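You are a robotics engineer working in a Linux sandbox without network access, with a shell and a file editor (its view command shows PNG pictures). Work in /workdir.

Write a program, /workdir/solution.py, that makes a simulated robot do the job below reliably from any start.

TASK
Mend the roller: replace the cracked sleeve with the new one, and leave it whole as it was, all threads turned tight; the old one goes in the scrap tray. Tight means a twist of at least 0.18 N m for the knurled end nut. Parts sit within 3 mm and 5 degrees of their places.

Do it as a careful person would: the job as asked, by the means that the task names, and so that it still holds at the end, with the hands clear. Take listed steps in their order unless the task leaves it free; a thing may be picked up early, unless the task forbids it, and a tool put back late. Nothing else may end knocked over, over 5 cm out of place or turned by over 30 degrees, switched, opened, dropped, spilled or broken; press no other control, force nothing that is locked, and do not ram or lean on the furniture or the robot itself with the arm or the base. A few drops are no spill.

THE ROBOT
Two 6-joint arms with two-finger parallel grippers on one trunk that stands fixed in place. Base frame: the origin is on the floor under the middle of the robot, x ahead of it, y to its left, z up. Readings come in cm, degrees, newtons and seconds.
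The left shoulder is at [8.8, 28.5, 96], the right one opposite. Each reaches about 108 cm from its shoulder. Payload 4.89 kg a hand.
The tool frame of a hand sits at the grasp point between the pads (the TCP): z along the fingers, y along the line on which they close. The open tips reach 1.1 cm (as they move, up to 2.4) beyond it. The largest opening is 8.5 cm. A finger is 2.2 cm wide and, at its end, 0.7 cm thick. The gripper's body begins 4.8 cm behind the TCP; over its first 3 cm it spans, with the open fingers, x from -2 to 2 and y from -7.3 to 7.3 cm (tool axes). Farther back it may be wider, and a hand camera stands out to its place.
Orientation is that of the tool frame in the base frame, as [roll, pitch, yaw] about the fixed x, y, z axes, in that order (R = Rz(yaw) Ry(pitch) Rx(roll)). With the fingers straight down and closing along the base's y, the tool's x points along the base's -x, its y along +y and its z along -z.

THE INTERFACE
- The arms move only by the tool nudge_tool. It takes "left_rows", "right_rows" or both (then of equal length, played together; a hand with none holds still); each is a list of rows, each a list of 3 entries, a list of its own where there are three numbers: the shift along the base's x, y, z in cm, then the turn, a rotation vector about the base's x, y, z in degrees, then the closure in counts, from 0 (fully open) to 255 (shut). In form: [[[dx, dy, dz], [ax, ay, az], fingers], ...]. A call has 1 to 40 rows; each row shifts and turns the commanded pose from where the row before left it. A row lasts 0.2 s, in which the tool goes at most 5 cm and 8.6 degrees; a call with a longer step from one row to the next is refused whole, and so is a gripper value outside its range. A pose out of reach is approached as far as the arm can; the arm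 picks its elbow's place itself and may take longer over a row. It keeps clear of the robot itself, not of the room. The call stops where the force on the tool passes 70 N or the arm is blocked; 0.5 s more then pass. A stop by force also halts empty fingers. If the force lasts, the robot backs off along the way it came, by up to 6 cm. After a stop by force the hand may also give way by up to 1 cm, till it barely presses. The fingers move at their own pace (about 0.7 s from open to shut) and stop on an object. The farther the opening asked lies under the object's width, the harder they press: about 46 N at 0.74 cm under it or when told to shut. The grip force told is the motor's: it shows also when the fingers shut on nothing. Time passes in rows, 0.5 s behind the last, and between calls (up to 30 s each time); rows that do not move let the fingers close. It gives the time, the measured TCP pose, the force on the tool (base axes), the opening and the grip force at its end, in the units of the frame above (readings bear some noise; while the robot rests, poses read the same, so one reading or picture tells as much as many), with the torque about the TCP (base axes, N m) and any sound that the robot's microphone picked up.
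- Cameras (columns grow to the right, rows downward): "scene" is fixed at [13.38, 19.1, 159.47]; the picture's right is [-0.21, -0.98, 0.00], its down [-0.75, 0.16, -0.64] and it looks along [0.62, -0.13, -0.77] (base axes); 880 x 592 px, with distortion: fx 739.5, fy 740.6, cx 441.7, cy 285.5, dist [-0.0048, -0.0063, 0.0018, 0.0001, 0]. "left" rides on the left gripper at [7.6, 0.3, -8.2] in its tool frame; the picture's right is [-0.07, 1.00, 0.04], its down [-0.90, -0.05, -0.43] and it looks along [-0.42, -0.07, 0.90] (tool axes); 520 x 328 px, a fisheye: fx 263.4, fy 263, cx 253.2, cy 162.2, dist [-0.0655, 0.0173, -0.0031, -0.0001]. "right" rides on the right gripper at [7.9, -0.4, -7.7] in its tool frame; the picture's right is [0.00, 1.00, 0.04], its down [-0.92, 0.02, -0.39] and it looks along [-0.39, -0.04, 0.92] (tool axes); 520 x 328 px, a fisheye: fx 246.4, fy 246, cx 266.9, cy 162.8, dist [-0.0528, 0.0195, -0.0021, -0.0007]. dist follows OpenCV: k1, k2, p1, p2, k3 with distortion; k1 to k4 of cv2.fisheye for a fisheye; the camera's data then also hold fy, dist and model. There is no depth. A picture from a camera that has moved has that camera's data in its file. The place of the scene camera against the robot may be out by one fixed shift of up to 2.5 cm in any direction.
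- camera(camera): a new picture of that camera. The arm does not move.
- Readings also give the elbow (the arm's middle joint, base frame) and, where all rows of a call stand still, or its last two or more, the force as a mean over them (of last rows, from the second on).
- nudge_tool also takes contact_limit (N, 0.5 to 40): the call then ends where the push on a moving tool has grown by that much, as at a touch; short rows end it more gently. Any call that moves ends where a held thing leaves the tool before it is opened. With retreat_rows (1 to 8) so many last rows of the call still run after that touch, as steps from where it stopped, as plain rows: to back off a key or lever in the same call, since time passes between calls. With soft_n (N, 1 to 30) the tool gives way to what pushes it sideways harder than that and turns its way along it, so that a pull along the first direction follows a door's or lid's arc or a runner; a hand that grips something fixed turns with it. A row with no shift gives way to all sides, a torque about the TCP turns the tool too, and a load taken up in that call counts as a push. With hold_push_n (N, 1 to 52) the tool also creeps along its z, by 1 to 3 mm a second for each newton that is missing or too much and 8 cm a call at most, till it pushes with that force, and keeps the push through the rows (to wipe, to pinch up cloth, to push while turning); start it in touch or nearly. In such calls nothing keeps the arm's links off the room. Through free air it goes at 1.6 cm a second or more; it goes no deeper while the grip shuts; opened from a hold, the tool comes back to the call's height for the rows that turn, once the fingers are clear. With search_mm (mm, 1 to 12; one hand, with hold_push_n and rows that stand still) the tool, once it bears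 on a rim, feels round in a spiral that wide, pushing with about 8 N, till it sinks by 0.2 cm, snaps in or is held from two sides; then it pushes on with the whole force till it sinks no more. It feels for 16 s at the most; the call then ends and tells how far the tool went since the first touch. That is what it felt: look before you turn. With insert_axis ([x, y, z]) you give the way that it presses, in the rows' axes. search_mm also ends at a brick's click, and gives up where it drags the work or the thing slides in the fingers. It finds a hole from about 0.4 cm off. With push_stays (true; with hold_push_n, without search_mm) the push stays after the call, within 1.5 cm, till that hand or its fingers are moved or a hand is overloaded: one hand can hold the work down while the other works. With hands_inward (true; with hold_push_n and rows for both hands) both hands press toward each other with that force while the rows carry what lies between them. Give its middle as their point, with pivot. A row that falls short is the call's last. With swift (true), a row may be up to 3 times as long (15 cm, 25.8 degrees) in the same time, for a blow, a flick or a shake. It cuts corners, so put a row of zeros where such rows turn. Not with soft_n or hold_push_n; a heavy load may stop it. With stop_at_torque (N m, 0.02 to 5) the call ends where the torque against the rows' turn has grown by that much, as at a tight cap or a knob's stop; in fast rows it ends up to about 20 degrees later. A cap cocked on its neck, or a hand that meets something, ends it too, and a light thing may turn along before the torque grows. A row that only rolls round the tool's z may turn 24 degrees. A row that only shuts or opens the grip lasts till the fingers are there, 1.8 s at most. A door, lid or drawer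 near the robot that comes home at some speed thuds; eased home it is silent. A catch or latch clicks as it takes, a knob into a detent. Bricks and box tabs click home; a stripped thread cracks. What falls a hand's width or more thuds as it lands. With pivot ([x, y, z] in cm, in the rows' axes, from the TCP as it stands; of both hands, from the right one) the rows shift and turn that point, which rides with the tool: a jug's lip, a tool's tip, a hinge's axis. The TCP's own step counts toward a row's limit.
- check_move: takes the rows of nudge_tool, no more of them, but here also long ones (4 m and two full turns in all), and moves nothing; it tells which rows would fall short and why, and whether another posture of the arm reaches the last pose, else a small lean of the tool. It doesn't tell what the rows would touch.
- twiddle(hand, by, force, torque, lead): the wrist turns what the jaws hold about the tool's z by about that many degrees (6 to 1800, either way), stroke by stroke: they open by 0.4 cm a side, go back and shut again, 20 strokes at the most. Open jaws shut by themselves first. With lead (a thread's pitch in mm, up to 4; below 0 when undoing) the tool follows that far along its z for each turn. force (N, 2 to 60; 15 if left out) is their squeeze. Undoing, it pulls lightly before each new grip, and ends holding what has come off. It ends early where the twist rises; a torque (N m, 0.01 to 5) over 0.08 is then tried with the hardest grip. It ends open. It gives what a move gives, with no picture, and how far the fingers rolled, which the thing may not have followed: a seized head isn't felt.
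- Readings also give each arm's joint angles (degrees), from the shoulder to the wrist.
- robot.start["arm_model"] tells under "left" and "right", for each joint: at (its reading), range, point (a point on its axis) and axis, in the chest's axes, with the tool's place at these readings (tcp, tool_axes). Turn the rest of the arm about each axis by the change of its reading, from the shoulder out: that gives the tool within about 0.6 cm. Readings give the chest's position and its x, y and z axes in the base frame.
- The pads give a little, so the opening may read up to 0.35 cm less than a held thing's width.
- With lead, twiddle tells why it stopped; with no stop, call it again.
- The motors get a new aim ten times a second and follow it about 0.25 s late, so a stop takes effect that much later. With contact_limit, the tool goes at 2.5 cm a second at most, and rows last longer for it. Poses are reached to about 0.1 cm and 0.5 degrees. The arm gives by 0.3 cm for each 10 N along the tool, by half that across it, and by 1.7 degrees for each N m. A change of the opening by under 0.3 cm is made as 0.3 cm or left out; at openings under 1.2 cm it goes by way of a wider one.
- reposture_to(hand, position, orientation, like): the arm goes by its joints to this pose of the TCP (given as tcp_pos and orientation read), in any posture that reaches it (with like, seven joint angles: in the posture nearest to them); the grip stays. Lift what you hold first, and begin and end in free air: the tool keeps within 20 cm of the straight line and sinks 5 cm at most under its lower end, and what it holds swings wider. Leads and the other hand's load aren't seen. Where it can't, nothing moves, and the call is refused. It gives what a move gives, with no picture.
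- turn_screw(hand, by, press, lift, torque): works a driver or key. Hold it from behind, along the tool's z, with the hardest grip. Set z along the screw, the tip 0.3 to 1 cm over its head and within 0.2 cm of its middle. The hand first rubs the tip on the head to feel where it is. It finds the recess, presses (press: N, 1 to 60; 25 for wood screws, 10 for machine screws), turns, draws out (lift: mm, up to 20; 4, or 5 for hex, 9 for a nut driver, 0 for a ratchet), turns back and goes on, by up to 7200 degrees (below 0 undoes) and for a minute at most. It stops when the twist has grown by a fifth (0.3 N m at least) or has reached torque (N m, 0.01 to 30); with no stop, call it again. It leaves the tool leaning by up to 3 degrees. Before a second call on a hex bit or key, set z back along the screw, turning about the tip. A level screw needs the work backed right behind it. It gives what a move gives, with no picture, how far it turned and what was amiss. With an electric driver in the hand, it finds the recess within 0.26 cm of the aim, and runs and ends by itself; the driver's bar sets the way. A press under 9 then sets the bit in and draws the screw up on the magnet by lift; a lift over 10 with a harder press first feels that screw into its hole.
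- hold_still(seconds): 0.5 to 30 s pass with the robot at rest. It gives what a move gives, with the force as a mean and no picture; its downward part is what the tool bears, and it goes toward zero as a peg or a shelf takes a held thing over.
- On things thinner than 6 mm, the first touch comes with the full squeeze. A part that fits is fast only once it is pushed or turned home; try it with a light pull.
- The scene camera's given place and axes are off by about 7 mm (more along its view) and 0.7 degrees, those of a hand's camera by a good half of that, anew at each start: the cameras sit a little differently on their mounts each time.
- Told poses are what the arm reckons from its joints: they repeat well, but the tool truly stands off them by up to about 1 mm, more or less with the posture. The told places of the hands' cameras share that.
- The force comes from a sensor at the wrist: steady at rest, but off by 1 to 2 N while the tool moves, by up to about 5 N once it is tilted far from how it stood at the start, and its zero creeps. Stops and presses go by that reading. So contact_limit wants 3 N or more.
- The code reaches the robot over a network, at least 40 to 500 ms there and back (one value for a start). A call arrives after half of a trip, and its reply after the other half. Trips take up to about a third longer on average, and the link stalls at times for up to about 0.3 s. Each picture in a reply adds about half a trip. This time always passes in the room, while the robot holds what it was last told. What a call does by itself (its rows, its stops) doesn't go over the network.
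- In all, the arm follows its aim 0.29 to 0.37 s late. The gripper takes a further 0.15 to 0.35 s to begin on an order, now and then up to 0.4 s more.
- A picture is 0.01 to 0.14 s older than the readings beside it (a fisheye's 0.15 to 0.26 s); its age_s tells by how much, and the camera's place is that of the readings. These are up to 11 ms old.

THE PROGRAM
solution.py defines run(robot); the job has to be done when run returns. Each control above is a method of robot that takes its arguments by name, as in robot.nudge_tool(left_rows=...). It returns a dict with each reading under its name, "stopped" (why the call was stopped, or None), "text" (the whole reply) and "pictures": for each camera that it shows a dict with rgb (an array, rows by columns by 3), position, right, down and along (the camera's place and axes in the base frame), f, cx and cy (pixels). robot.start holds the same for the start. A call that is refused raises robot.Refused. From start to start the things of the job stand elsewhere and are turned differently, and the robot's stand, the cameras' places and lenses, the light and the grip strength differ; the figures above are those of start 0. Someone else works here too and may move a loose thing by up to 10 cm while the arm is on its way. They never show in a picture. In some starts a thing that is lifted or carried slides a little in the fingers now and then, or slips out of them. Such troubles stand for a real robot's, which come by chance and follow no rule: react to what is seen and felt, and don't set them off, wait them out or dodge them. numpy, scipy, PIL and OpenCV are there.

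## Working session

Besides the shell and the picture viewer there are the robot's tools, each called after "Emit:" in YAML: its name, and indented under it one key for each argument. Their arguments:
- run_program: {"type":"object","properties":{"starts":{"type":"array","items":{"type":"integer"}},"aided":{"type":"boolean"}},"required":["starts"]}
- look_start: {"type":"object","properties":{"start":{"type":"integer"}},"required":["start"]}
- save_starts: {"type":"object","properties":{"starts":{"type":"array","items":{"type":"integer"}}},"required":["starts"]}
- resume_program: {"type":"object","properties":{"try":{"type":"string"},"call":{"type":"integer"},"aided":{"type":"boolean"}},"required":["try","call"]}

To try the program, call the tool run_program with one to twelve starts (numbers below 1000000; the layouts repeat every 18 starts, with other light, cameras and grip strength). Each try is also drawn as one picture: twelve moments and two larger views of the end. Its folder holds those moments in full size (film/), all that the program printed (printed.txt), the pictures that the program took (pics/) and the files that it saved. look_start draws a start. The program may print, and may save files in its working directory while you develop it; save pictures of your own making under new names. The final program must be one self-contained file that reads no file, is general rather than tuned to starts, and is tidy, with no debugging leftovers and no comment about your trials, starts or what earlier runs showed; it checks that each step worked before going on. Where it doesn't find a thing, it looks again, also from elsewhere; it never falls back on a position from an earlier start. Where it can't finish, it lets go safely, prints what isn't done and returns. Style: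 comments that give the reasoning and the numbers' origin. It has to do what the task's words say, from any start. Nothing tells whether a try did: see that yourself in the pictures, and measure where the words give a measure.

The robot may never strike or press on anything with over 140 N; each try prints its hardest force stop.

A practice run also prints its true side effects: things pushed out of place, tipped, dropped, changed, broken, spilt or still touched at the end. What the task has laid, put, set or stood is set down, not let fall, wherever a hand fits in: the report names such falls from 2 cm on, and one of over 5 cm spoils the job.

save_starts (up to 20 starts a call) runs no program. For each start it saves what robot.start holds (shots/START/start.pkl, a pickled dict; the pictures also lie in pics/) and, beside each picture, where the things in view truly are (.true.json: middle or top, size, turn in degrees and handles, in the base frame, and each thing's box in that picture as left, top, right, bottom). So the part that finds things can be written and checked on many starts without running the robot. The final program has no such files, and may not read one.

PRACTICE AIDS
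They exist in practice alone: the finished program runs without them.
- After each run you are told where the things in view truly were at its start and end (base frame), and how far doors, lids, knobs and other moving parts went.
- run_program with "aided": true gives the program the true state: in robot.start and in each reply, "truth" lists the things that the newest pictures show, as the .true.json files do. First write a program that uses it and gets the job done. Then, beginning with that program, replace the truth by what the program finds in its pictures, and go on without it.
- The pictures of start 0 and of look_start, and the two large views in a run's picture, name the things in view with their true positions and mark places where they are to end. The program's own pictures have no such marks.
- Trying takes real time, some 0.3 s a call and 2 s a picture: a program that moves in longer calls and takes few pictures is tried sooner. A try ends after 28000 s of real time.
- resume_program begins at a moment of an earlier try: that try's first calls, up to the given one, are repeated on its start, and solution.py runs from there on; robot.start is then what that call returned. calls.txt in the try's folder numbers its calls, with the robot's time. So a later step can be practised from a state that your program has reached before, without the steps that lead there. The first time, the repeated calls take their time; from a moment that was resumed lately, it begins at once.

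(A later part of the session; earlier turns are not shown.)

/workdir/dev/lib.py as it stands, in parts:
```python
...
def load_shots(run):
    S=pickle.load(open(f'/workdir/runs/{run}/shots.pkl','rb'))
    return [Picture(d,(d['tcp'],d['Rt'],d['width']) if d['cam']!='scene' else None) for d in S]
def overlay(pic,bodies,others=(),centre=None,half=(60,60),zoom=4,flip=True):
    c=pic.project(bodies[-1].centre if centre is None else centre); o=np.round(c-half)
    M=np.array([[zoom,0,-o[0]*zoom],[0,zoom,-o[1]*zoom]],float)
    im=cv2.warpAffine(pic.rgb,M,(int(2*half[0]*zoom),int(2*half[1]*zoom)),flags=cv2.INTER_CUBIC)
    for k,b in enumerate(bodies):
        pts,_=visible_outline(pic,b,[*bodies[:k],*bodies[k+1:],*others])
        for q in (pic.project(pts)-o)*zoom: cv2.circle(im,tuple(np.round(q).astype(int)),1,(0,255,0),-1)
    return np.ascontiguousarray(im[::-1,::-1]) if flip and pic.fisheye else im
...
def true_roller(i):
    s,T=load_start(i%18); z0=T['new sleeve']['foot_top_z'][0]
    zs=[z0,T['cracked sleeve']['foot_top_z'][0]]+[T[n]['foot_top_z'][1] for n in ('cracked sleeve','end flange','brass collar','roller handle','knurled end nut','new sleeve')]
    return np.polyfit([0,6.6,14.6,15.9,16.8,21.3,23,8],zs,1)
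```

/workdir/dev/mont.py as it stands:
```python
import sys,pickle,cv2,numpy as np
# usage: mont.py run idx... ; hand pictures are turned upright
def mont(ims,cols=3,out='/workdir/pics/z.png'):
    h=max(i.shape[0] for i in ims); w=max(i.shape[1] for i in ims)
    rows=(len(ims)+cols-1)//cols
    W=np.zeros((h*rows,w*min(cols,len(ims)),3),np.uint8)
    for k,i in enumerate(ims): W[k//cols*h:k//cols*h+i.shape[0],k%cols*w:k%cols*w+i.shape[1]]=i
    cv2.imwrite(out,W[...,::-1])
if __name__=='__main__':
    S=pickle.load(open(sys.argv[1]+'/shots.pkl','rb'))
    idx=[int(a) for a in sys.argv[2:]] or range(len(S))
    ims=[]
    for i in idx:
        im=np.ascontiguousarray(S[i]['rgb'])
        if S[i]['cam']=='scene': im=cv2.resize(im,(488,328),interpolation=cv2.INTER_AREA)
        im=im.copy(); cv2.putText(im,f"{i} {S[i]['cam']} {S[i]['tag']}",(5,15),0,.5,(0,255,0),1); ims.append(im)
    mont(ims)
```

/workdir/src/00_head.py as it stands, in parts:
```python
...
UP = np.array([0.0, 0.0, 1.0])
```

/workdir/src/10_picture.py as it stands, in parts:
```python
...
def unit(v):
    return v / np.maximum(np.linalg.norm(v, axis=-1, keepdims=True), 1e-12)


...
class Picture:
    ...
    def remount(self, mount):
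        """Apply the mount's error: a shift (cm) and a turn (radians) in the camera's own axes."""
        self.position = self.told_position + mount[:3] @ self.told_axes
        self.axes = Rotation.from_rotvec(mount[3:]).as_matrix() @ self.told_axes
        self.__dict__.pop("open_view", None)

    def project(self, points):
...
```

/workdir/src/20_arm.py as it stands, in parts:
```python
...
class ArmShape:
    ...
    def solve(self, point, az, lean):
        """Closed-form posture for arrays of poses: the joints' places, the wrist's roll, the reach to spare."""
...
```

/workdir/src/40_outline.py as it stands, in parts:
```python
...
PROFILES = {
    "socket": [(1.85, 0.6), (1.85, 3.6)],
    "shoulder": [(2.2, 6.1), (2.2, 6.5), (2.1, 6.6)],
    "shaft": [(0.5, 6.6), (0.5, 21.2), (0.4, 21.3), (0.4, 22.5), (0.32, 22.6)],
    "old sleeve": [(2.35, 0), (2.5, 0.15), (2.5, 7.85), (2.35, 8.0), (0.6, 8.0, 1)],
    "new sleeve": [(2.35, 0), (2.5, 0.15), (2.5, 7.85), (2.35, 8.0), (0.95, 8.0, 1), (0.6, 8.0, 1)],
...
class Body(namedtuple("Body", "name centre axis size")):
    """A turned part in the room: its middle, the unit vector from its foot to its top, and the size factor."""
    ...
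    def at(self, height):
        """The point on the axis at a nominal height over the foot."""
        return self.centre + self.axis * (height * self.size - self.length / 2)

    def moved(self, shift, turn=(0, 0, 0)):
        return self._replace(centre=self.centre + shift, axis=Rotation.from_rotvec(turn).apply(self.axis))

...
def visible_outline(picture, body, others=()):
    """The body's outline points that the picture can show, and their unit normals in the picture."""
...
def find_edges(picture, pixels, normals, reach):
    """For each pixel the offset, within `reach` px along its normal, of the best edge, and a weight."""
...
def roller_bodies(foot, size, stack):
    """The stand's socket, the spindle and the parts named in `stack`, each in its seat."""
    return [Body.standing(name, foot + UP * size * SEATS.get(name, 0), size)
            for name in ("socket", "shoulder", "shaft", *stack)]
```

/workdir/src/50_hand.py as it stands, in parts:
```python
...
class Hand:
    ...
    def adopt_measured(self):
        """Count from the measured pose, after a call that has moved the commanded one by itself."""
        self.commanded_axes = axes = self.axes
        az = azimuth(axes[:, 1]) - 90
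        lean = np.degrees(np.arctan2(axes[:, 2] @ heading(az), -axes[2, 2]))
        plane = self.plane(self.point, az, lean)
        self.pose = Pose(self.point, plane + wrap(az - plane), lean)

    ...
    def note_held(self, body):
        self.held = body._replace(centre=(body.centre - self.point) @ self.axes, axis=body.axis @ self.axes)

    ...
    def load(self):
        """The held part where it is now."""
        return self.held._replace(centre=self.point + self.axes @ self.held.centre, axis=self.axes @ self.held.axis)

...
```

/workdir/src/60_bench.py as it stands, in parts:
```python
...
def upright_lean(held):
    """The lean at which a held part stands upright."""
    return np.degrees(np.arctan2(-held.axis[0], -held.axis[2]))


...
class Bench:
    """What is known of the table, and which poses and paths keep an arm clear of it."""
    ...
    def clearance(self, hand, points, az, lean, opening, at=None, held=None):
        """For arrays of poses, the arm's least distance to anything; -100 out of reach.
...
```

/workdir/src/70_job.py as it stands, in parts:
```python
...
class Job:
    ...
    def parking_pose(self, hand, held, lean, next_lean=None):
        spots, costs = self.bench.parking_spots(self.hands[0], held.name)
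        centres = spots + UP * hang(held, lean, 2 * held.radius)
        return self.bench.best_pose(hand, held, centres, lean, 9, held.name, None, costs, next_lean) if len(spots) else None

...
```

```bash
cd /workdir; tail -38 runs/007_start15/dbg.txt | cut -c1-330; tail -36 runs/007_start15/log.txt | grep -v camera | cut -c1-240; echo; tail -9 runs/007_start9/log.txt | cut -c1-260; grep -v "^  " runs/007_start9/dbg.txt | tail -4 | cut -c1-150
```

```text
#150 t307 s49 seat new sleeve err [ 0.06  0.08 -0.11] tilt 0/0 -0.09
#153 t312 s50 roller new sleeve err [ 0.05 -0.05 -0.03] tilt 0/0 0.89 [0.01 0.01] [-0.04  0.01] [0.01 0.01]
#155 t315 s51 find_again flange err [ 0.31  0.09 -0.12] tilt 0/0 0.64
#159 t320 s52 held flange err [ 0.26  0.04 -0.1 ] tilt 3/0 0.59 [ 0.04  0.   -0.04] -3.06
#162 t326 s53 held flange err [ 0.25  0.13 -0.04] tilt 3/0 0.73 [ 0.06 -0.01 -0.06] -3.06
#162 t326 s53 roller new sleeve err [ 0.04 -0.04 -0.03] tilt 0/0 0.89 [0.   0.02] [-0.03  0.01] [0.01 0.02]
#165 t332 s54 peck flange err [ 0.24  0.15 -0.07] tilt 0/0 0 2.33
#168 t338 s55 seat flange err [ 0.33  0.13 -0.12] tilt 0/1 -0.10
#171 t342 s56 roller flange err [ 0.07  0.06 -0.02] tilt 0/0 0.81 [0.   0.02] [-0.04  0.03] [-0.01  0.02  0.02  0.01]
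#173 t345 s57 find_again collar err [ 0.07 -0.01 -0.12] tilt 0/0 0.89
#177 t351 s58 held collar err [ 0.08  0.01 -0.08] tilt 0/0 0.90 [-0.01 -0.02 -0.05] -0.21
#180 t356 s59 held collar err [ 0.07  0.11 -0.09] tilt 0/0 0.94 [-0.02 -0.02 -0.06] -0.43
#180 t356 s59 roller flange err [ 0.02  0.06 -0.02] tilt 0/0 0.83 [-0.    0.02] [-0.04 -0.  ] [-0.    0.01  0.    0.01]
#183 t362 s60 peck collar err [ 0.11  0.06 -0.11] tilt 0/0 0 2.27
#186 t367 s61 seat collar err [ 0.1   0.02 -0.16] tilt 0/0 -0.08
#189 t371 s62 roller collar err [ 0.03 -0.06 -0.08] tilt 0/0 0.80 [-0.    0.01] [-0.03  0.01] [-0.    0.01  0.01  0.01 -0.01  0.  ]
#191 t375 s63 find_again handle err [ 0.04 -0.04 -0.06] tilt 0/0 0.66
#195 t381 s64 held handle err [0.05 0.08 0.08] tilt 2/0 0.87 [-0.02  0.02 -0.14] 2.24
#198 t387 s65 held handle err [0.03 0.02 0.04] tilt 3/0 0.76 [-0.01 -0.   -0.16] 2.81
#198 t387 s65 roller collar err [ 0.02 -0.06 -0.08] tilt 0/0 0.85 [-0.    0.01] [-0.04 -0.  ] [-0.01  0.01  0.01  0.    0.   -0.01]
#201 t393 s66 peck handle err [ 0.02 -0.01 -0.12] tilt 0/0 0 2.34
#204 t398 s67 seat handle err [-0.   -0.01 -0.04] tilt 0/0 -0.06
#207 t401 s68 roller handle err [-0.06 -0.04  0.01] tilt 0/0 0.79 [-0.    0.01] [-0.04  0.01] [-0.01  0.01  0.01  0.01 -0.   -0.    0.01 -0.  ]
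#209 t405 s69 find_again nut err [ 0.07  0.02 -0.11] tilt 0/0 1.00
#213 t410 s70 held nut err [ 0.12  0.04 -0.07] tilt 0/0 0.94 [-0.04  0.   -0.04] 0.02
#216 t415 s71 held nut err [ 0.1   0.08 -0.06] tilt 0/0 1.00 [-0.05 -0.02 -0.03] 0.00
#216 t415 s71 roller handle err [-0.08 -0.06  0.01] tilt 0/0 0.78 [-0.01  0.01] [-0.03 -0.01] [-0.01  0.    0.01  0.01 -0.    0.    0.   -0.01]
#219 t420 s72 peck nut err [ 0.09  0.   -0.07] tilt 0/0 0 0.73
#223 t428 s73 stroke nut err [ 0.09  0.22 -0.11] tilt 1/0 0.50
#228 t440 s74 stroke nut err [ 0.11  0.17 -0.14] tilt 1/0 0.38
#233 t452 s75 stroke nut err [ 0.08  0.19 -0.05] tilt 1/0 0.28
#238 t464 s76 stroke nut err [ 0.04  0.14 -0.09] tilt 0/0 0.03
#243 t476 s77 stroke nut err [ 0.15  0.07 -0.1 ] tilt 0/0 -0.07
#245 t519 s77 twiddle nut  the twist at the wrist rose to the torque asked for 0]]
fingers rolled: 516.0
strokes: 5
stopped: the twist at the wrist rose to the torque asked for -0.21
#247 t520 s78 roller nut err [-0.03  0.07  0.02] tilt 0/0 0.86 [0.   0.02] [-0.04  0.02] [ 0.    0.01  0.01  0.01 -0.   -0.   -0.02 -0.01  0.01 -0.  ]
214 412.1 nudge r 3 [0. 0. 4.]  [72.29, -9.96, 78.56] [-179.9, 0.0, -164.5] F [-0.5, -0.1, -0.8] T [0.0, -0.09, -0.01] w 2.69 86.7 
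215 415.4 nudge r 12 [-9.06  6.62 22.4 ]  [63.24, -3.28, 100.89] [179.9, -0.4, -157.3] F [0.4, -0.2, 0.0] T [0.04, 0.03, 0.0] w 2.69 86.5 
217 417.5 nudge r 3 [-0.02  0.04 -2.6 ]  [63.16, -3.22, 98.36] [-179.9, 0.2, -157.3] F [-0.3, -0.1, -0.7] T [0.02, -0.05, 0.0] w 2.69 86.8 
218 419.8 nudge r 14 [ 0.   0.  -2.6] {'contact_limit': 4.0} [63.17, -3.26, 97.21] [-179.9, 0.1, -157.3] F [0.0, -0.2, -0.5] T [-0.01, 0.03, 0.0] w 2.69 86.6 stopped in row 8 (right hand): the force on the tool changed by as much as was ask
220 423.0 nudge r 8 [ 0.    0.   -0.06] {'swift': True, 'stop_at_torque': 0.15} [63.14, -3.23, 97.17] [-179.8, 0.7, 38.0] F [-2.0, -0.7, -0.2] T [-0.09, 0.38, 0.01] w 2.69 86.2 
221 424.5 nudge r 1 [0 0 0]  [63.2, -3.29, 97.17] [179.9, 0.1, 38.0] F [0.0, 0.1, -0.4] T [-0.01, -0.01, 0.0] w 3.72 0.1 
222 428.4 nudge r 15 [0. 0. 0.] {'swift': True} [63.19, -3.29, 97.1] [180.0, 0.0, 8.1] F [-0.5, -0.2, -0.7] T [0.03, -0.08, 0.0] w 3.72 0.1 
224 431.0 nudge r 1 [0 0 0]  [63.19, -3.3, 97.12] [-179.9, 0.0, 8.0] F [-0.5, -0.5, -0.4] T [0.03, -0.08, -0.01] w 2.69 86.5 
225 434.9 nudge r 15 [ 0.    0.   -0.11] {'swift': True, 'stop_at_torque': 0.15} [63.2, -3.24, 96.99] [-179.8, 0.0, 37.8] F [0.0, -0.3, -0.7] T [0.05, -0.02, 0.02] w 2.69 86.8 
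226 436.4 nudge r 1 [0 0 0]  [63.2, -3.24, 96.99] [-179.9, 0.0, 37.8] F [0.0, -0.4, -0.3] T [0.05, -0.01, 0.01] w 3.72 0.0 
227 440.4 nudge r 15 [0. 0. 0.] {'swift': True} [63.2, -3.24, 96.98] [179.9, 0.2, 8.2] F [-0.2, 0.2, -0.5] T [-0.03, -0.04, 0.0] w 3.72 0.1 
229 442.6 nudge r 1 [0 0 0]  [63.2, -3.25, 96.99] [179.9, 0.1, 8.1] F [0.0, -0.1, -0.3] T [-0.04, -0.03, 0.0] w 2.64 86.8 
230 446.9 nudge r 15 [ 0.    0.   -0.11] {'swift': True, 'stop_at_torque': 0.15} [63.17, -3.22, 96.88] [-179.9, 0.2, 37.7] F [-0.9, -0.2, 2.7] T [0.18, 0.13, 0.02] w 2.64 86.7 
231 448.3 nudge r 1 [0 0 0]  [63.26, -3.27, 96.8] [-179.9, 0.2, 38.1] F [0.0, -0.2, -0.2] T [0.03, -0.01, 0.0] w 3.67 0.0 
232 452.2 nudge r 15 [0. 0. 0.] {'swift': True} [63.22, -3.27, 96.88] [179.8, 0.0, 8.1] F [-0.3, -0.4, -0.7] T [0.06, -0.04, 0.0] w 3.67 0.1 
234 454.6 nudge r 1 [0 0 0]  [63.22, -3.27, 96.86] [179.8, 0.1, 8.0] F [-0.2, -0.8, -0.4] T [0.06, -0.04, 0.01] w 2.57 86.4 
235 458.5 nudge r 15 [ 0.    0.   -0.11] {'swift': True, 'stop_at_torque': 0.15} [63.17, -3.24, 96.72] [-179.8, 0.1, 37.9] F [-0.8, 0.4, 2.5] T [0.1, 0.1, 0.02] w 2.57 86.3 
236 460.2 nudge r 1 [0 0 0]  [63.23, -3.31, 96.62] [-179.8, 0.1, 37.8] F [-0.2, -0.2, -0.2] T [0.02, -0.04, 0.0] w 3.72 0.0 
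237 464.1 nudge r 15 [0. 0. 0.] {'swift': True} [63.19, -3.26, 96.63] [180.0, 0.3, 7.9] F [-0.4, -0.1, -0.8] T [0.03, -0.07, 0.0] w 3.72 0.1 
239 466.4 nudge r 1 [0 0 0]  [63.2, -3.28, 96.65] [179.9, 0.3, 7.8] F [-0.1, -0.5, -0.5] T [-0.01, -0.04, -0.01] w 2.6 87.0 
240 470.7 nudge r 15 [ 0.    0.   -0.11] {'swift': True, 'stop_at_torque': 0.15} [63.19, -3.29, 96.54] [179.9, 0.2, 38.1] F [-0.8, -0.6, -0.7] T [-0.12, 0.1, 0.02] w 2.6 86.9 
241 471.9 nudge r 1 [0 0 0]  [63.24, -3.24, 96.52] [179.9, 0.2, 38.1] F [-0.4, -0.3, -0.5] T [0.04, -0.06, 0.0] w 3.72 0.1 
242 475.8 nudge r 15 [0. 0. 0.] {'swift': True} [63.24, -3.25, 96.53] [179.8, 0.1, 7.9] F [-0.3, -0.4, -0.5] T [0.05, -0.06, 0.0] w 3.76 0.3 
244 478.1 nudge r 1 [0 0 0]  [63.25, -3.26, 96.55] [179.9, 0.1, 7.8] F [-0.3, -0.8, -0.4] T [0.05, -0.05, -0.01] w 2.64 86.7 
245 519.1 twidd r 0 0.0 {'by': 1800, 'force': 20, 'lead': 1.25, 'torque': 0.26} [63.05, -3.24, 96.39] [179.9, 0.2, -157.7] F [-0.2, -0.7, -0.5] T [0.11, -0.03, -0.01] w 3.88 0.1 the twist at the wrist rose to the torque asked for
246 520.4 nudge r 2 [0.  0.  3.9]  [63.04, -3.25, 100.35] [179.9, 0.2, -157.7] F [-0.2, -0.4, -0.8] T [0.07, -0.02, -0.02] w 3.88 0.0 
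248 524.5 nudge r 13 [-25.05 -38.76  19.7 ]  [37.93, -41.9, 120.01] [179.9, 0.4, 180.0] F [-1.0, -0.4, -0.6] T [0.07, -0.13, -0.01] w 3.88 0.1 

209 416.5 camera right shot 69
210 418.3 nudge r 1 [ 0.01 -0.01 -1.  ]  [59.21, 16.44, 77.72] [-179.8, 0.1, -142.0] F [-0.4, 0.2, -0.4] T [-0.04, -0.07, -0.01] w 4.24 0.0 
211 420.5 nudge r 6 [ 0.    0.   -2.06] {'contact_limit': 4.0} [59.21, 16.44, 75.66] [-179.8, 0.1, -142.0] F [-0.3, -0.2, -0.5] T [0.0, -0.06, 0.0] w 4.24 0.1 
212 422.8 nudge r 1 [0 0 0]  [59.21, 16.44, 75.66] [-179.8, 0.1, -142.0] F [0.0, -0.2, -0.7] T [0.0, -0.03, 0.0] w 2.48 37.0 
213 422.8 camera right shot 70
214 425.1 nudge r 3 [0. 0. 4.]  [59.22, 16.48, 79.71] [-179.8, 0.1, -142.0] F [-0.3, 0.4, -1.3] T [-0.08, -0.05, 0.0] w 2.48 36.5 
215 427.4 nudge r 13 [  5.17 -12.63  21.41]  [59.19, 16.45, 99.92] [-179.8, 0.2, -142.0] F [-0.7, 0.0, -0.3] T [-0.05, -0.12, -0.02] w 0.0 28.4 stopped in row 8 (right hand): the held thing left the tool; the commanded pose is now the measured one
216 427.4 camera scene shot 71
217 427.4 camera right shot 72
#209 t416 s69 find_again nut err [-0.04 -0.06  0.04] tilt 0/0 1.00
#213 t423 s70 held nut err [ 0.05 -0.05 -0.01] tilt 0/0 1.00 [-0.    0.01  0.05] 0.08
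Traceback (most recent call last):
<run_path>.Trouble: the nut left the fingers
```

View /workdir/runs/007_start9/film.png

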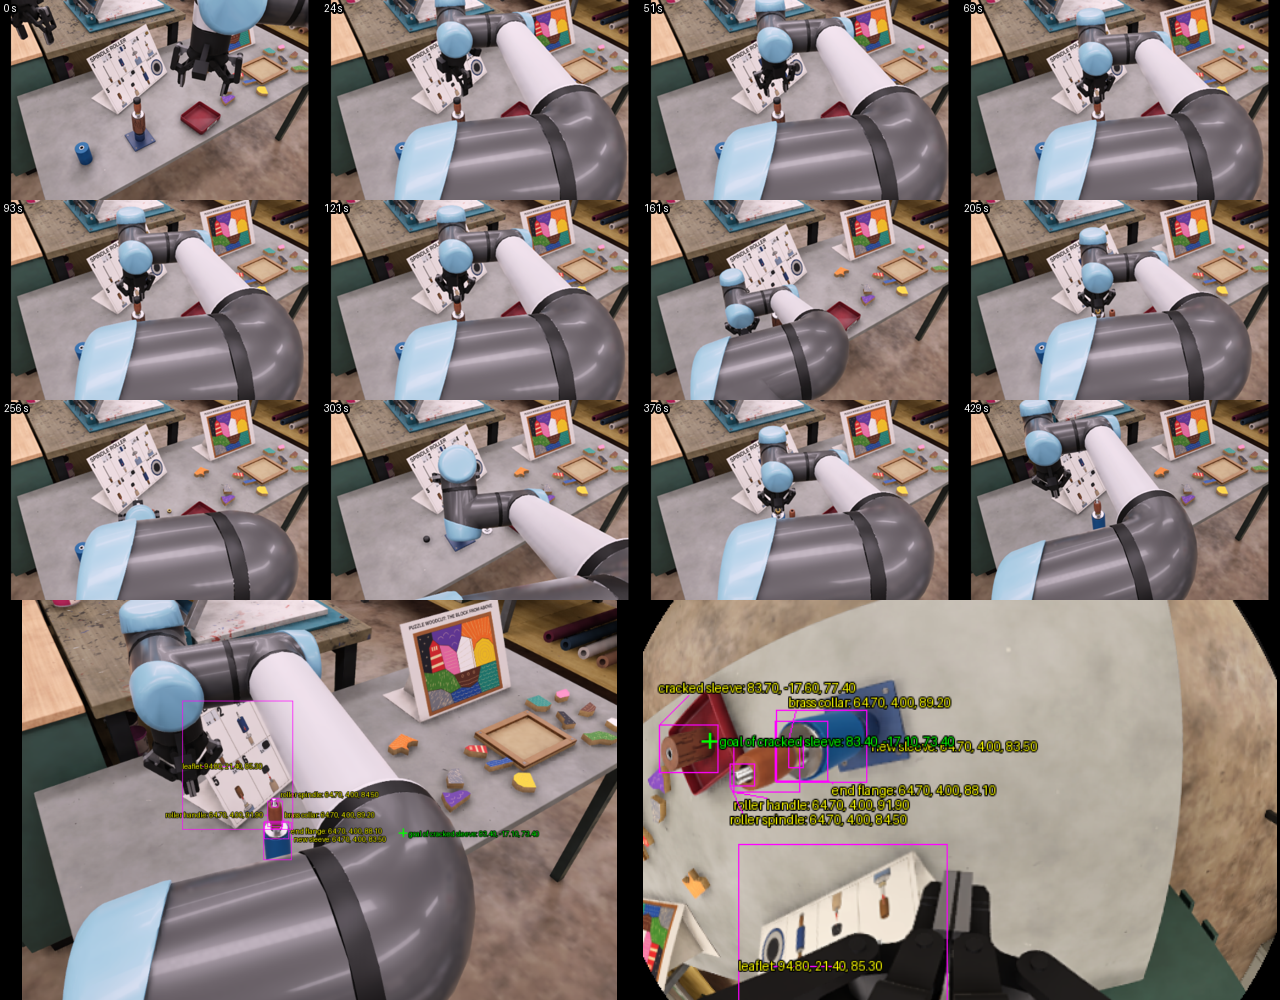

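```bash
cd /workdir && sed -n '209,217p' runs/007_start9/calls.txt | cut -c1-200; cat > dev/e4.py <<'E'
import numpy as np, time
GRIP=255
def run(robot):
    def show(tag,r):
        t=[x for x in r.get('truth') or [] if 'nut' in x['name']]
        print(tag,r['clock'],r['right_tcp_pos'],r['right_gripper_width'],r['right_grasp_force'],(r['stopped'] or '')[:50],[(x['centre'],x['tilt']) for x in t])
    show('grip',robot.nudge_tool(right_rows=[[[0,0,0],[0,0,0],GRIP]]))
    time.sleep(0.25); show('cam',robot.camera(camera='right'))
    show('up',robot.nudge_tool(right_rows=[[[0,0,4/3],[0,0,0],GRIP]]*3))
    show('up',robot.nudge_tool(right_rows=[[[0,0,21.41/8],[0,0,0],GRIP]]*8+[[[5.17/5,-12.63/5,0],[0,0,0],GRIP]]*5))
    for k in range(5):
        show('cam',robot.camera(camera='right'))
    time.sleep(2); show('cam',robot.camera(camera='scene'))
E
cp dev/e4.py solution.py
```

```text
209 417.1 s camera
210 418.3 s nudge_tool
211 420.5 s nudge_tool
212 422.8 s nudge_tool
213 423.4 s camera
214 425.1 s nudge_tool
215 427.4 s nudge_tool
216 427.6 s camera
217 428.4 s camera
```

Emit:
resume_program:
  try: "007_start9"
  call: 211
  aided: true

```text
start 9: the program crashed; ended at 424 s after 2 calls; force stops 0; side effects: rl nut is still touched; picture: runs/008_start9/film.png
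truly, at the start (base frame, cm): new sleeve middle [48.5, 19.7, 77.0], turned 17.0 degrees; end flange middle [64.7, 4.0, 88.1], turned -38.0 degrees; brass collar middle [64.7, 4.0, 89.2], turned -38.0 degrees; roller handle middle [64.7, 4.0, 91.9], turned -38.0 degrees; knurled end nut middle [64.7, 4.0, 94.9], turned -38.0 degrees; cracked sleeve middle [64.7, 4.0, 83.5], turned -38.0 degrees; scrap top [83.4, -17.1, 73.4], turned -26.0 degrees
truly, at the end (base frame, cm): new sleeve middle [64.7, 4.0, 83.5], turned 0.0 degrees; end flange middle [64.7, 4.0, 88.1], turned -36.0 degrees; roller handle middle [64.7, 4.0, 91.9], turned -35.0 degrees; knurled end nut middle [59.3, 16.6, 73.8], turned -74.0 degrees; cracked sleeve middle [83.7, -17.6, 77.4], turned -55.0 degrees; scrap top [83.4, -17.1, 73.4], turned -26.0 degrees; roller spindle middle [64.7, 4.0, 84.5], turned -39.0 degrees; leaflet middle [94.8, 21.4, 85.3], turned -17.0 degrees; scrap tray middle [83.4, -17.1, 74.5], turned -26.0 degrees
grip 422.8 [59.21, 16.44, 75.66] 2.48 37.3  [([59.3, 16.6, 73.8], 0)]
Traceback (most recent call last):
  File "solution.py", line 8, in run
    time.sleep(0.25); show('cam',robot.camera(camera='right'))
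                      ~~~~^^^^^^^^^^^^^^^^^^^^^^^^^^^^^^^^^^^^
  File "solution.py", line 6, in show
    print(tag,r['clock'],r['right_tcp_pos'],r['right_gripper_width'],r['right_grasp_force'],(r['stopped'] or '')[:50],[(x['centre'],x['tilt']) for x in t])
              ~^^^^^^^^^
KeyError: 'clock'
```

```bash
cd /workdir && sed -i "s/r\['clock'\],r\['right_tcp_pos'\],r\['right_gripper_width'\],r\['right_grasp_force'\],(r\['stopped'\]/r.get('clock'),r.get('right_tcp_pos'),r.get('right_gripper_width'),r.get('right_grasp_force'),(r.get('stopped')/" dev/e4.py && cp dev/e4.py solution.py
```

```text
(no output)
```

Emit:
resume_program:
  try: "007_start9"
  call: 211
  aided: true

```text
start 9: the program ran to its end; ended at 434 s after 10 calls; force stops 0; side effects: rl nut is still touched; picture: runs/009_start9/film.png
truly, at the start (base frame, cm): new sleeve middle [48.5, 19.7, 77.0], turned 17.0 degrees; end flange middle [64.7, 4.0, 88.1], turned -38.0 degrees; brass collar middle [64.7, 4.0, 89.2], turned -38.0 degrees; roller handle middle [64.7, 4.0, 91.9], turned -38.0 degrees; knurled end nut middle [64.7, 4.0, 94.9], turned -38.0 degrees; cracked sleeve middle [64.7, 4.0, 83.5], turned -38.0 degrees; scrap top [83.4, -17.1, 73.4], turned -26.0 degrees
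truly, at the end (base frame, cm): new sleeve middle [64.7, 4.0, 83.5], turned 0.0 degrees; end flange middle [64.7, 4.0, 88.1], turned -36.0 degrees; brass collar middle [64.7, 4.0, 89.2], turned -36.0 degrees; roller handle middle [64.7, 4.0, 91.9], turned -35.0 degrees; knurled end nut middle [64.6, 3.9, 99.3], turned -74.0 degrees; cracked sleeve middle [83.7, -17.6, 77.4], turned -55.0 degrees; scrap top [83.4, -17.1, 73.4], turned -26.0 degrees; roller spindle middle [64.7, 4.0, 84.5], turned -39.0 degrees; scrap tray middle [83.4, -17.1, 74.5], turned -26.0 degrees; leaflet middle [94.8, 21.4, 85.3], turned -17.0 degrees
grip 422.8 [59.21, 16.44, 75.66] 2.48 37.3  [([59.3, 16.6, 73.8], 0)]
cam None None None None  [([59.3, 16.6, 73.8], 0)]
up 425.0 [59.21, 16.45, 79.61] 2.48 36.7  [([59.3, 16.6, 77.8], 0)]
up 428.6 [64.44, 3.76, 101.14] 2.48 36.9  [([64.6, 3.8, 99.3], 0)]
cam None None None None  [([64.6, 3.9, 99.3], 0)]
cam None None None None  [([64.6, 3.9, 99.3], 0)]
cam None None None None  [([64.6, 3.9, 99.3], 0)]
cam None None None None  [([64.6, 3.9, 99.3], 0)]
cam None None None None  [([64.6, 3.9, 99.3], 0)]
cam None None None None  [([64.6, 3.9, 99.3], 0)]
```

```bash
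cd /workdir/dev && cat >> lib.py <<'E'
TN={'nut':'knurled end nut','handle':'roller handle','collar':'brass collar','flange':'end flange','old sleeve':'cracked sleeve','new sleeve':'new sleeve'}
def debug(*a): pass
def load_run(run):
    P=load_shots(run); B=pickle.load(open(f'/workdir/runs/{run}/bench.pkl','rb'))
    for p in P:
        if p.data['cam']!='scene': p.remount(B['mounts'][p.data['cam']])
    return P,B
def note(p,tag):
    for t,n,b in p.data.get('notes',[]):
        if t==tag and b is not None: return Body(*b)
E
cat > t7.py <<'E'
from lib import *
import sys
name=sys.argv[1]
ims=[]
for run in ['007_start15','007_start9']:
    P,B=load_run(run)
    for i,p in enumerate(P):
        for tag in ['find_again','held']:
            b=note(p,tag)
            if b and b.name==name and (tag!='held' or len(p.data['notes'])>1):
                h=45 if 'sleeve' not in name else 100
                im=overlay(p,[b],half=(h,h),zoom=150/h); cv2.putText(im,f'{i} {tag}',(3,12),0,.45,(255,255,0),1); ims.append(im)
mont(ims[:10],5,f'/workdir/pics/{name[:3]}.png')
E
for n in handle flange; do python3 t7.py $n; done; python3 -c "
import cv2,numpy as np
cv2.imwrite('/workdir/pics/z.png',np.vstack([cv2.imread(f'/workdir/pics/{n}.png') for n in ['han','fla']]))"; python3 - <<'E'
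import pickle
S=pickle.load(open('/workdir/runs/007_start15/shots.pkl','rb'))
for k,v in S[50]['truth'].items(): print(k,{a:b for a,b in v.items() if a in('size','foot_top_z')})
print(S[50]['truth']['roller handle'])
E
```

```text
new sleeve {'size': [5.2, 4.9, 8.2], 'foot_top_z': [78.8, 87.1]}
end flange {'size': [4.5, 4.3, 1.3], 'foot_top_z': [72.0, 73.4]}
brass collar {'size': [2.1, 2.0, 0.9], 'foot_top_z': [72.0, 72.9]}
roller handle {'size': [2.6, 2.5, 4.6], 'foot_top_z': [72.0, 76.7]}
knurled end nut {'size': [2.7, 2.5, 1.8], 'foot_top_z': [72.0, 73.8]}
cracked sleeve {'size': [5.2, 4.9, 8.2], 'foot_top_z': [72.4, 80.7]}
scrap {'size': [13.0, 11.2]}
roller spindle {'size': [4.5, 4.5, 22.6], 'foot_top_z': [72.6, 95.3]}
scrap tray {'size': [13.6, 11.7, 3.0], 'foot_top_z': [72.0, 75.1]}
leaflet {'size': [42.7, 19.6, 27.0], 'foot_top_z': [72.0, 99.0]}
grey woodcut piece {'size': [5.2, 3.5, 1.9], 'foot_top_z': [72.0, 73.9]}
orange woodcut piece {'size': [7.4, 5.1, 1.8], 'foot_top_z': [72.0, 73.8]}
purple woodcut piece {'size': [7.4, 4.6, 1.9], 'foot_top_z': [72.0, 73.9]}
blue woodcut piece {'size': [7.2, 2.2, 1.9], 'foot_top_z': [72.0, 73.9]}
yellow woodcut piece {'size': [5.5, 5.0, 1.9], 'foot_top_z': [72.0, 73.9]}
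red woodcut piece {'size': [3.4, 5.9, 1.8], 'foot_top_z': [72.0, 73.8]}
{'name': 'roller handle', 'centre': [79.3, -6.4, 74.3], 'size': [2.6, 2.5, 4.6], 'yaw': -92.0, 'tilt': 0, 'foot_top_z': [72.0, 76.7]}
```

View /workdir/pics/z.png

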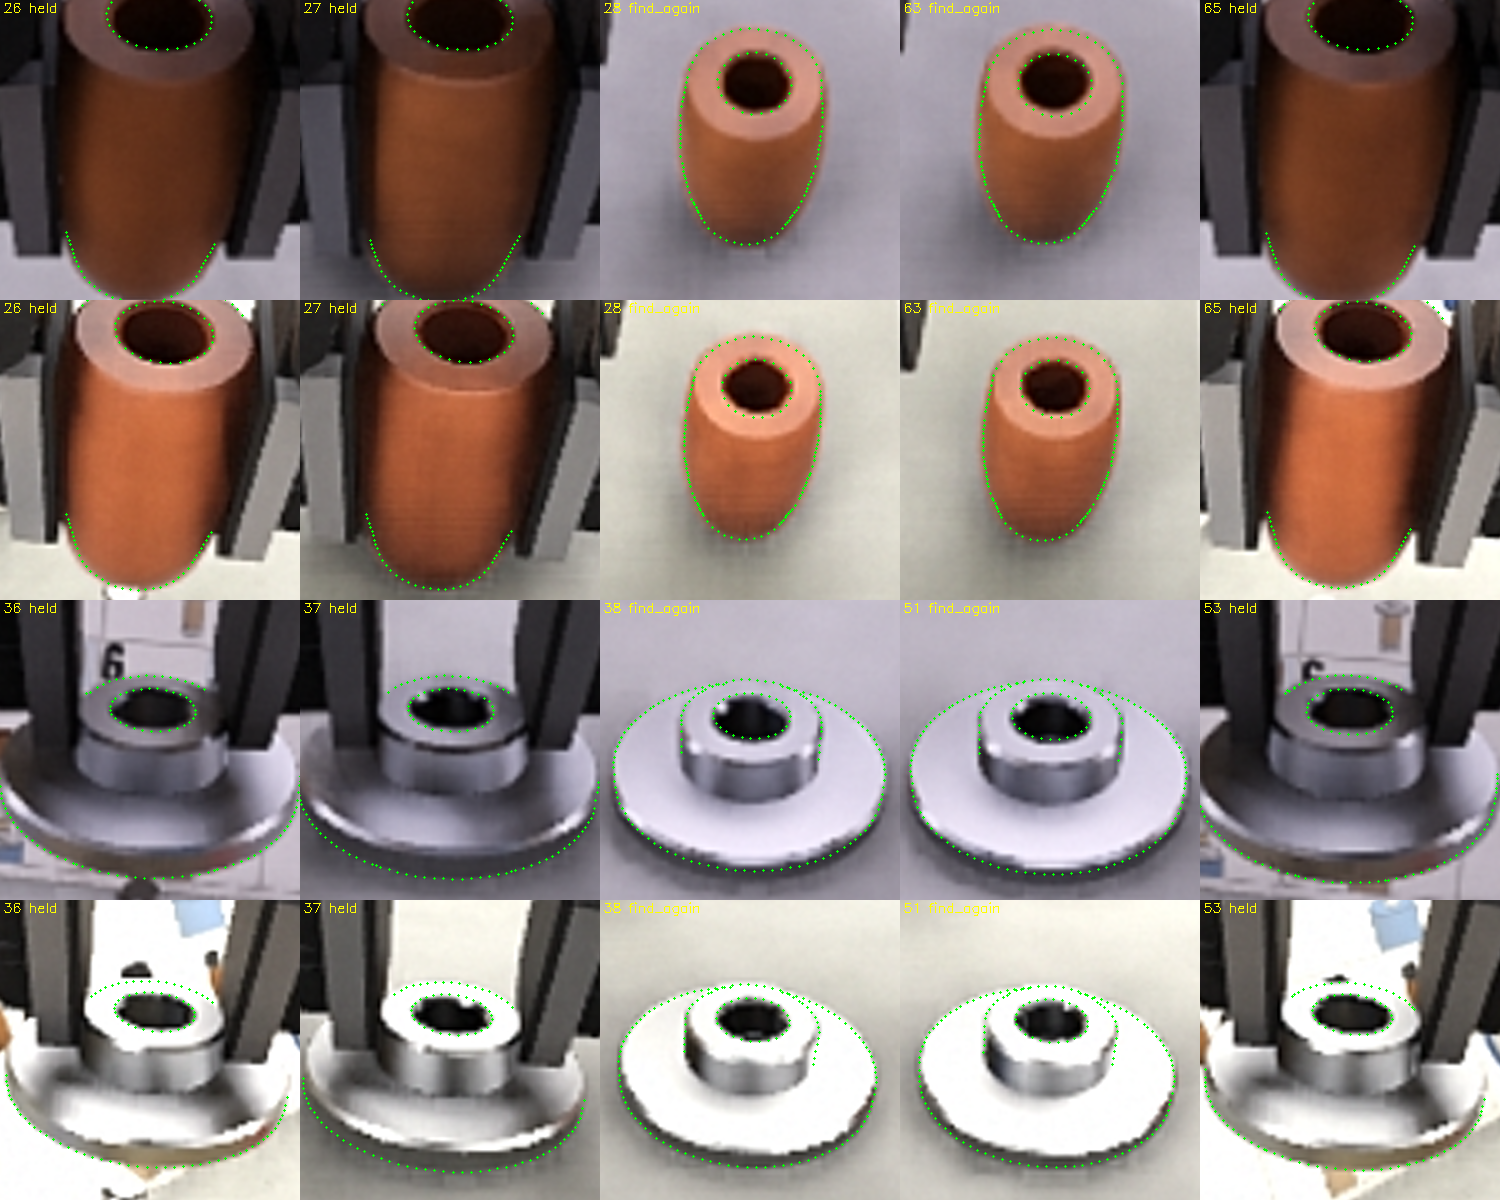

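```bash
cd /workdir/dev && cat > t8.py <<'E'
from lib import *
import sys
PROFILES.update({
 "old sleeve": [(2.35, 0), (2.5, 0.15), (2.5, 7.85), (2.35, 8.0,1), (0.95, 8.0, 1),(0.55, 8.0, 1)],
 "new sleeve": [(2.35, 0), (2.5, 0.15), (2.5, 7.85), (2.35, 8.0,1), (0.95, 8.0, 1), (0.55, 8.0, 1)],
 "flange": [(2.1, 0), (2.2, 0.1), (2.2, 0.4), (2.1, 0.5,1), (1.1, 0.5,1), (1.1, 1.2), (1.0, 1.3,1), (0.55, 1.3, 1)],
 "collar": [(0.9, 0), (1.0, 0.1), (1.0, 0.8), (0.9, 0.9,1), (0.55, 0.9, 1)],
 "handle": [(1.0, 0), (1.2, 1.1), (1.28, 2.25), (1.24, 3.4), (1.1, 4.5,1), (0.55, 4.5, 1)],
 "nut": [(1.2, 0), (1.3, 0.1), (1.3, 1.4), (1.1, 1.7)]})
runs=['006_start0','006_start8','006_start12','007_start2','007_start9','007_start15','007_start29']
R={r:load_run(r) for r in runs}
for r in runs: print(r,R[r][1]['size'].round(3),true_roller(int(r.split('start')[1])).round(3).tolist(),R[r][1]['foot'][2].round(2))
for name in sys.argv[1:]:
    obs=[]
    for r,(P,B) in R.items():
        size=true_roller(int(r.split('start')[1]))[0]
        for p in P:
            d=p.data
            if d['cam']=='scene' or TN[name] not in d['fresh']: continue
            t=d['truth'][TN[name]]
            if t['tilt']>0 or np.linalg.norm(p.position-t['centre'])>17: continue
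            oth=[Body(n,np.array(d['truth'][TN[n]]['centre']),UP,size) for n in TN if n!=name and TN[n] in d['truth']]+roller_bodies(B['foot'],size,[])
            obs.append([p,Body(name,np.array(t['centre']),UP,size),oth,np.zeros(3)])
    prof0=np.array([c[:2] for c in PROFILES[name]],float); n=len(prof0)
    for it,reach in enumerate((4,3,2,2,1.5)):
        prof=np.array([c[:2] for c in PROFILES[name]],float)
        H=np.zeros((2*n+3*len(obs),)*2); g=np.zeros(len(H)); sup=[]; cnt=np.zeros(n); ok=np.zeros(n)
        for o,(p,b,oth,sh) in enumerate(obs):
            b=b.moved(sh); pts,nr=visible_outline(p,b,oth)
            if len(pts)<10: continue
            px=p.project(pts); off,w=find_edges(p,px,nr,reach)
            rel=pts-b.at(0); rh=np.c_[np.hypot(rel[:,0],rel[:,1]),rel[:,2]]/b.size; spoke=unit(rel*(1,1,0))
            e=np.diff(prof,axis=0); t=np.clip(((rh[:,None]-prof[:-1])*e).sum(-1)/(e*e).sum(-1),0,1)
            k=np.linalg.norm(rh[:,None]-prof[:-1]-t[...,None]*e,axis=-1).argmin(1); t=t[np.arange(len(k)),k]
            W=np.zeros((len(k),n)); W[np.arange(len(k)),k]=1-t; W[np.arange(len(k)),k+1]=t
            D=lambda v:((p.project(pts+1e-3*v)-px)*nr).sum(1)/1e-3
            J=np.c_[W*D(spoke)[:,None],W*D(UP)[:,None],np.array([D(v) for v in np.eye(3)]).T]
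            sup.append(np.mean(w*(abs(off)<1))); cnt+=W.sum(0); ok+=(w*(abs(off)<1))@W
            w=w/(1+(off/(0.5*reach))**2); idx=np.r_[np.arange(2*n),2*n+3*o+np.arange(3)]
            H[np.ix_(idx,idx)]+=(J.T*w)@J; g[idx]+=(J.T*w)@off
        sig=np.r_[np.full(n,0.01),np.where((prof0[:,1]==0)|(prof0[:,1]==prof0[-1,1])|(name=='handle'),1e-5,0.004),np.full(3*len(obs),0.015)]
        cur=np.r_[(prof-prof0).T.ravel(),np.concatenate([o[3] for o in obs])]
        x=np.linalg.solve(H+np.diag(sig**-2.),g-cur/sig**2)
        prof+=x[:2*n].reshape(2,n).T; prof[:,1]=np.maximum.accumulate(prof[:,1])
        PROFILES[name]=[(*np.round(a,3).tolist(),*c[2:]) for a,c in zip(prof,PROFILES[name])]
        for o,ob in enumerate(obs): ob[3]=ob[3]+x[2*n+3*o:2*n+3*o+3]
    print(name,len(obs),'sup',np.mean(sup).round(2),PROFILES[name],'\n  share',ok/np.maximum(cnt,1),cnt.astype(int),'shift',np.mean([o[3] for o in obs],0),np.std([o[3] for o in obs],0))
E
python3 t8.py nut handle collar flange "old sleeve" "new sleeve"
```

```text
006_start0 0.969 [0.967, 72.664] 72.61
006_start8 0.925 [0.929, 72.586] 72.68
006_start12 0.952 [0.96, 72.196] 72.36
007_start2 0.985 [0.987, 73.399] 73.38
007_start9 0.99 [0.992, 72.982] 72.99
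007_start15 1.034 [1.031, 72.015] 71.91
007_start29 1.009 [1.009, 73.683] 73.64
nut 123 sup 0.91 [(1.184, 0.0), (1.288, 0.122), (1.305, 1.394), (1.086, 1.7)] 
  share [0.85 0.88 0.93 0.94] [  40 4017 3696 1450] shift [ 0.   -0.01  0.  ] [0.02 0.03 0.01]
handle 126 sup 0.82 [(1.093, 0.0), (1.256, 1.1), (1.33, 2.25), (1.288, 3.4), (1.073, 4.5, 1), (0.565, 4.5, 1)] 
  share [0.81 0.92 0.97 0.94 0.7  0.74] [2584 1460 1362 1256 2759 1106] shift [ 0.01 -0.01  0.01] [0.02 0.03 0.02]
collar 86 sup 0.79 [(0.895, 0.0), (1.002, 0.1), (0.982, 0.799), (0.945, 0.9, 1), (0.581, 0.9, 1)] 
  share [1.   0.83 0.86 0.8  0.81] [  10  926  163 1248  982] shift [ 0. -0.  0.] [0.01 0.01 0.01]
flange 82 sup 0.7 [(2.102, -0.0), (2.134, 0.102), (2.164, 0.4), (2.157, 0.506, 1), (1.052, 0.509, 1), (1.102, 1.2), (1.016, 1.3, 1), (0.549, 1.3, 1)] 
  share [0.75 0.69 0.79 0.69 0.72 0.79 0.62 0.78] [1171  411  271 2087  875  206 1076  491] shift [0.01 0.   0.01] [0.01 0.02 0.02]
old sleeve 55 sup 0.74 [(2.382, 0.0), (2.472, 0.149), (2.505, 7.851), (2.39, 8.0, 1), (0.935, 8.0, 1), (0.545, 8.0, 1)] 
  share [0.79 0.69 0.69 0.63 0.95 0.54] [1048 1811  739  875  117   67] shift [-0.   -0.    0.01] [0.02 0.02 0.03]
new sleeve 55 sup 0.8 [(2.387, -0.0), (2.469, 0.147), (2.489, 7.853), (2.428, 8.0, 1), (0.917, 8.0, 1), (0.534, 8.0, 1)] 
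  share [0.95 0.76 0.81 0.66 0.82 0.54] [ 678 2179  959 1229  264  151] shift [ 0.   -0.    0.01] [0.02 0.03 0.03]
```

```bash
cd /workdir/dev && cat >> lib.py <<'E'
class FakeRobot:
    def __init__(s,start): s.start=start
def load_job(run,shot=-1):
    P,B=load_run(run); job=Job(FakeRobot(pickle.load(open(f'/workdir/runs/{run}/start.pkl','rb'))))
    job.bench=b=Bench(B['foot'],B['size']); vars(b).update({k:v for k,v in B.items() if k!='mounts'})
    if P[0].data['cam']=='left': job.hands.reverse()
    d=P[shot].data; b.stack=list(d['stack'])
    for n in TN:
        if n not in b.stack and d['truth'][TN[n]]['foot_top_z'][0]<b.foot[2]+1: b.loose[n]=Body(n,np.array(d['truth'][TN[n]]['centre']),UP,b.size)
    h=[h for h in job.hands if h.side==d['cam']][0]
    h.reply={f'{h.side}_tcp_pos':d['tcp'],f'{h.side}_orientation':Rotation.from_matrix(d['Rt']).as_euler('xyz',degrees=True),f'{h.side}_gripper_width':d['width']}; h.adopt_measured()
    if d['load']: h.note_held(Body(*d['load']))
    return job,h,P
E
cat > t9.py <<'E'
from lib import *
for run in ['006_start0','007_start2','007_start29']:
    job,h,P=load_job(run); b=job.bench
    g=job.parking_pose(h,h.held,upright_lean(h.held)); print(run,h.pose,g,len(b.fixed))
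    z=np.arange(0,30,2.); pts=g.point+z[:,None]*UP
    print(b.clearance(h,pts,g.az+0*z,g.lean+0*z,h.opening,None,h.held))
    print(b.clearance(h,pts,g.az+0*z,g.lean+0*z,h.opening,None,None))
    print(b.clearance(h,h.pose.point+z[:,None]*UP,h.pose.az+0*z,g.lean+0*z,h.opening,None,h.held))
E
python3 t9.py
```

```text
006_start0 Pose(point=array([67.25,  9.36, 99.03]), az=np.float64(-16.59930186688149), lean=np.float64(0.20000243692451142)) Pose(point=array([85.88,  6.39, 75.15]), az=np.float64(-15.228559404648468), lean=np.float64(0.32778296287047276)) 1660
[   3.42    4.      4.      4.      4.      4.      4.      4.      4.      4.      4.      4.   -100.   -100.   -100.  ]
[   3.42    4.      4.      4.      4.      4.      4.      4.      4.      4.      4.      4.   -100.   -100.   -100.  ]
[0.85 2.85 4.   4.   4.   4.   4.   4.   4.   4.   4.   4.   4.   4.   4.  ]
007_start2 Pose(point=array([ 64.89,   3.83, 100.23]), az=np.float64(27.400349067090985), lean=np.float64(-0.10000121847524046)) Pose(point=array([79.88,  4.39, 75.99]), az=np.float64(23.264731923798916), lean=np.float64(0.025105174808207436)) 1509
[   2.67    3.14    3.42    4.      4.      4.      4.      4.      4.      4.      4.      4.   -100.   -100.   -100.  ]
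[   2.67    3.14    3.42    4.      4.      4.      4.      4.      4.      4.      4.      4.   -100.   -100.   -100.  ]
[   0.82    2.82    4.      4.      4.      4.      4.      4.      4.      4.      4.   -100.   -100.   -100.   -100.  ]
007_start29 Pose(point=array([ 71.59,   2.45, 101.01]), az=np.float64(-20.800000000000008), lean=np.float64(-2.5156065875579394e-17)) Pose(point=array([86.58,  5.47, 76.23]), az=np.float64(-15.679050104227917), lean=np.float64(0.1283972197804098)) 1411
[   3.48    3.96    4.      4.      4.      4.      4.      4.      4.      4.   -100.   -100.   -100.   -100.   -100.  ]
[   3.48    3.96    4.      4.      4.      4.      4.      4.      4.      4.   -100.   -100.   -100.   -100.   -100.  ]
[   0.81    2.81    4.      4.      4.      4.      4.      4.      4.      4.   -100.   -100.   -100.   -100.   -100.  ]
```

```bash
cd /workdir && cat > dev/e5.py <<'E'
import numpy as np, time
def run(robot):
    def go(tag,rows,**k):
        r=robot.nudge_tool(right_rows=rows,**k)
        extra=[l for l in r['text'].split('\n') if 'sound' in l or 'heard' in l]
        print(tag,r['right_tcp_pos'][2],r['right_orientation'][2],r['right_gripper_width'],r['right_grasp_force'],'Tz',r['right_ft_torque'][2],'Fz',r['right_ft_force'][2],(r.get('stopped') or '')[:70],extra or '')
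        return r
    def cam():
        print([(x['name'][:8],x['yaw'],x['centre'][2]) for x in robot.camera(camera='right')['truth'] if 'nut' in x['name'] or 'spindle' in x['name']])
    c=lambda w:int(round(255*(1-w/8.5)))
    for w in (2.5,3.5,2.35,3.5,2.2,1.9,0,2.3,0): r=go(f'w{w}',[[[0,0,0],[0,0,0],c(w)]])
    print([k for k in r if not k.startswith(('left','right'))])
    cam()
    for k in range(12): go('undo',[[[0,0,0],[0,0,2],255]]*2)
    cam()
    for k in range(26):
        r=go('do',[[[0,0,0],[0,0,-3],255]]*2)
        if k%6==5: cam()
    cam()
E
cp dev/e5.py solution.py
```

```text
(no output)
```

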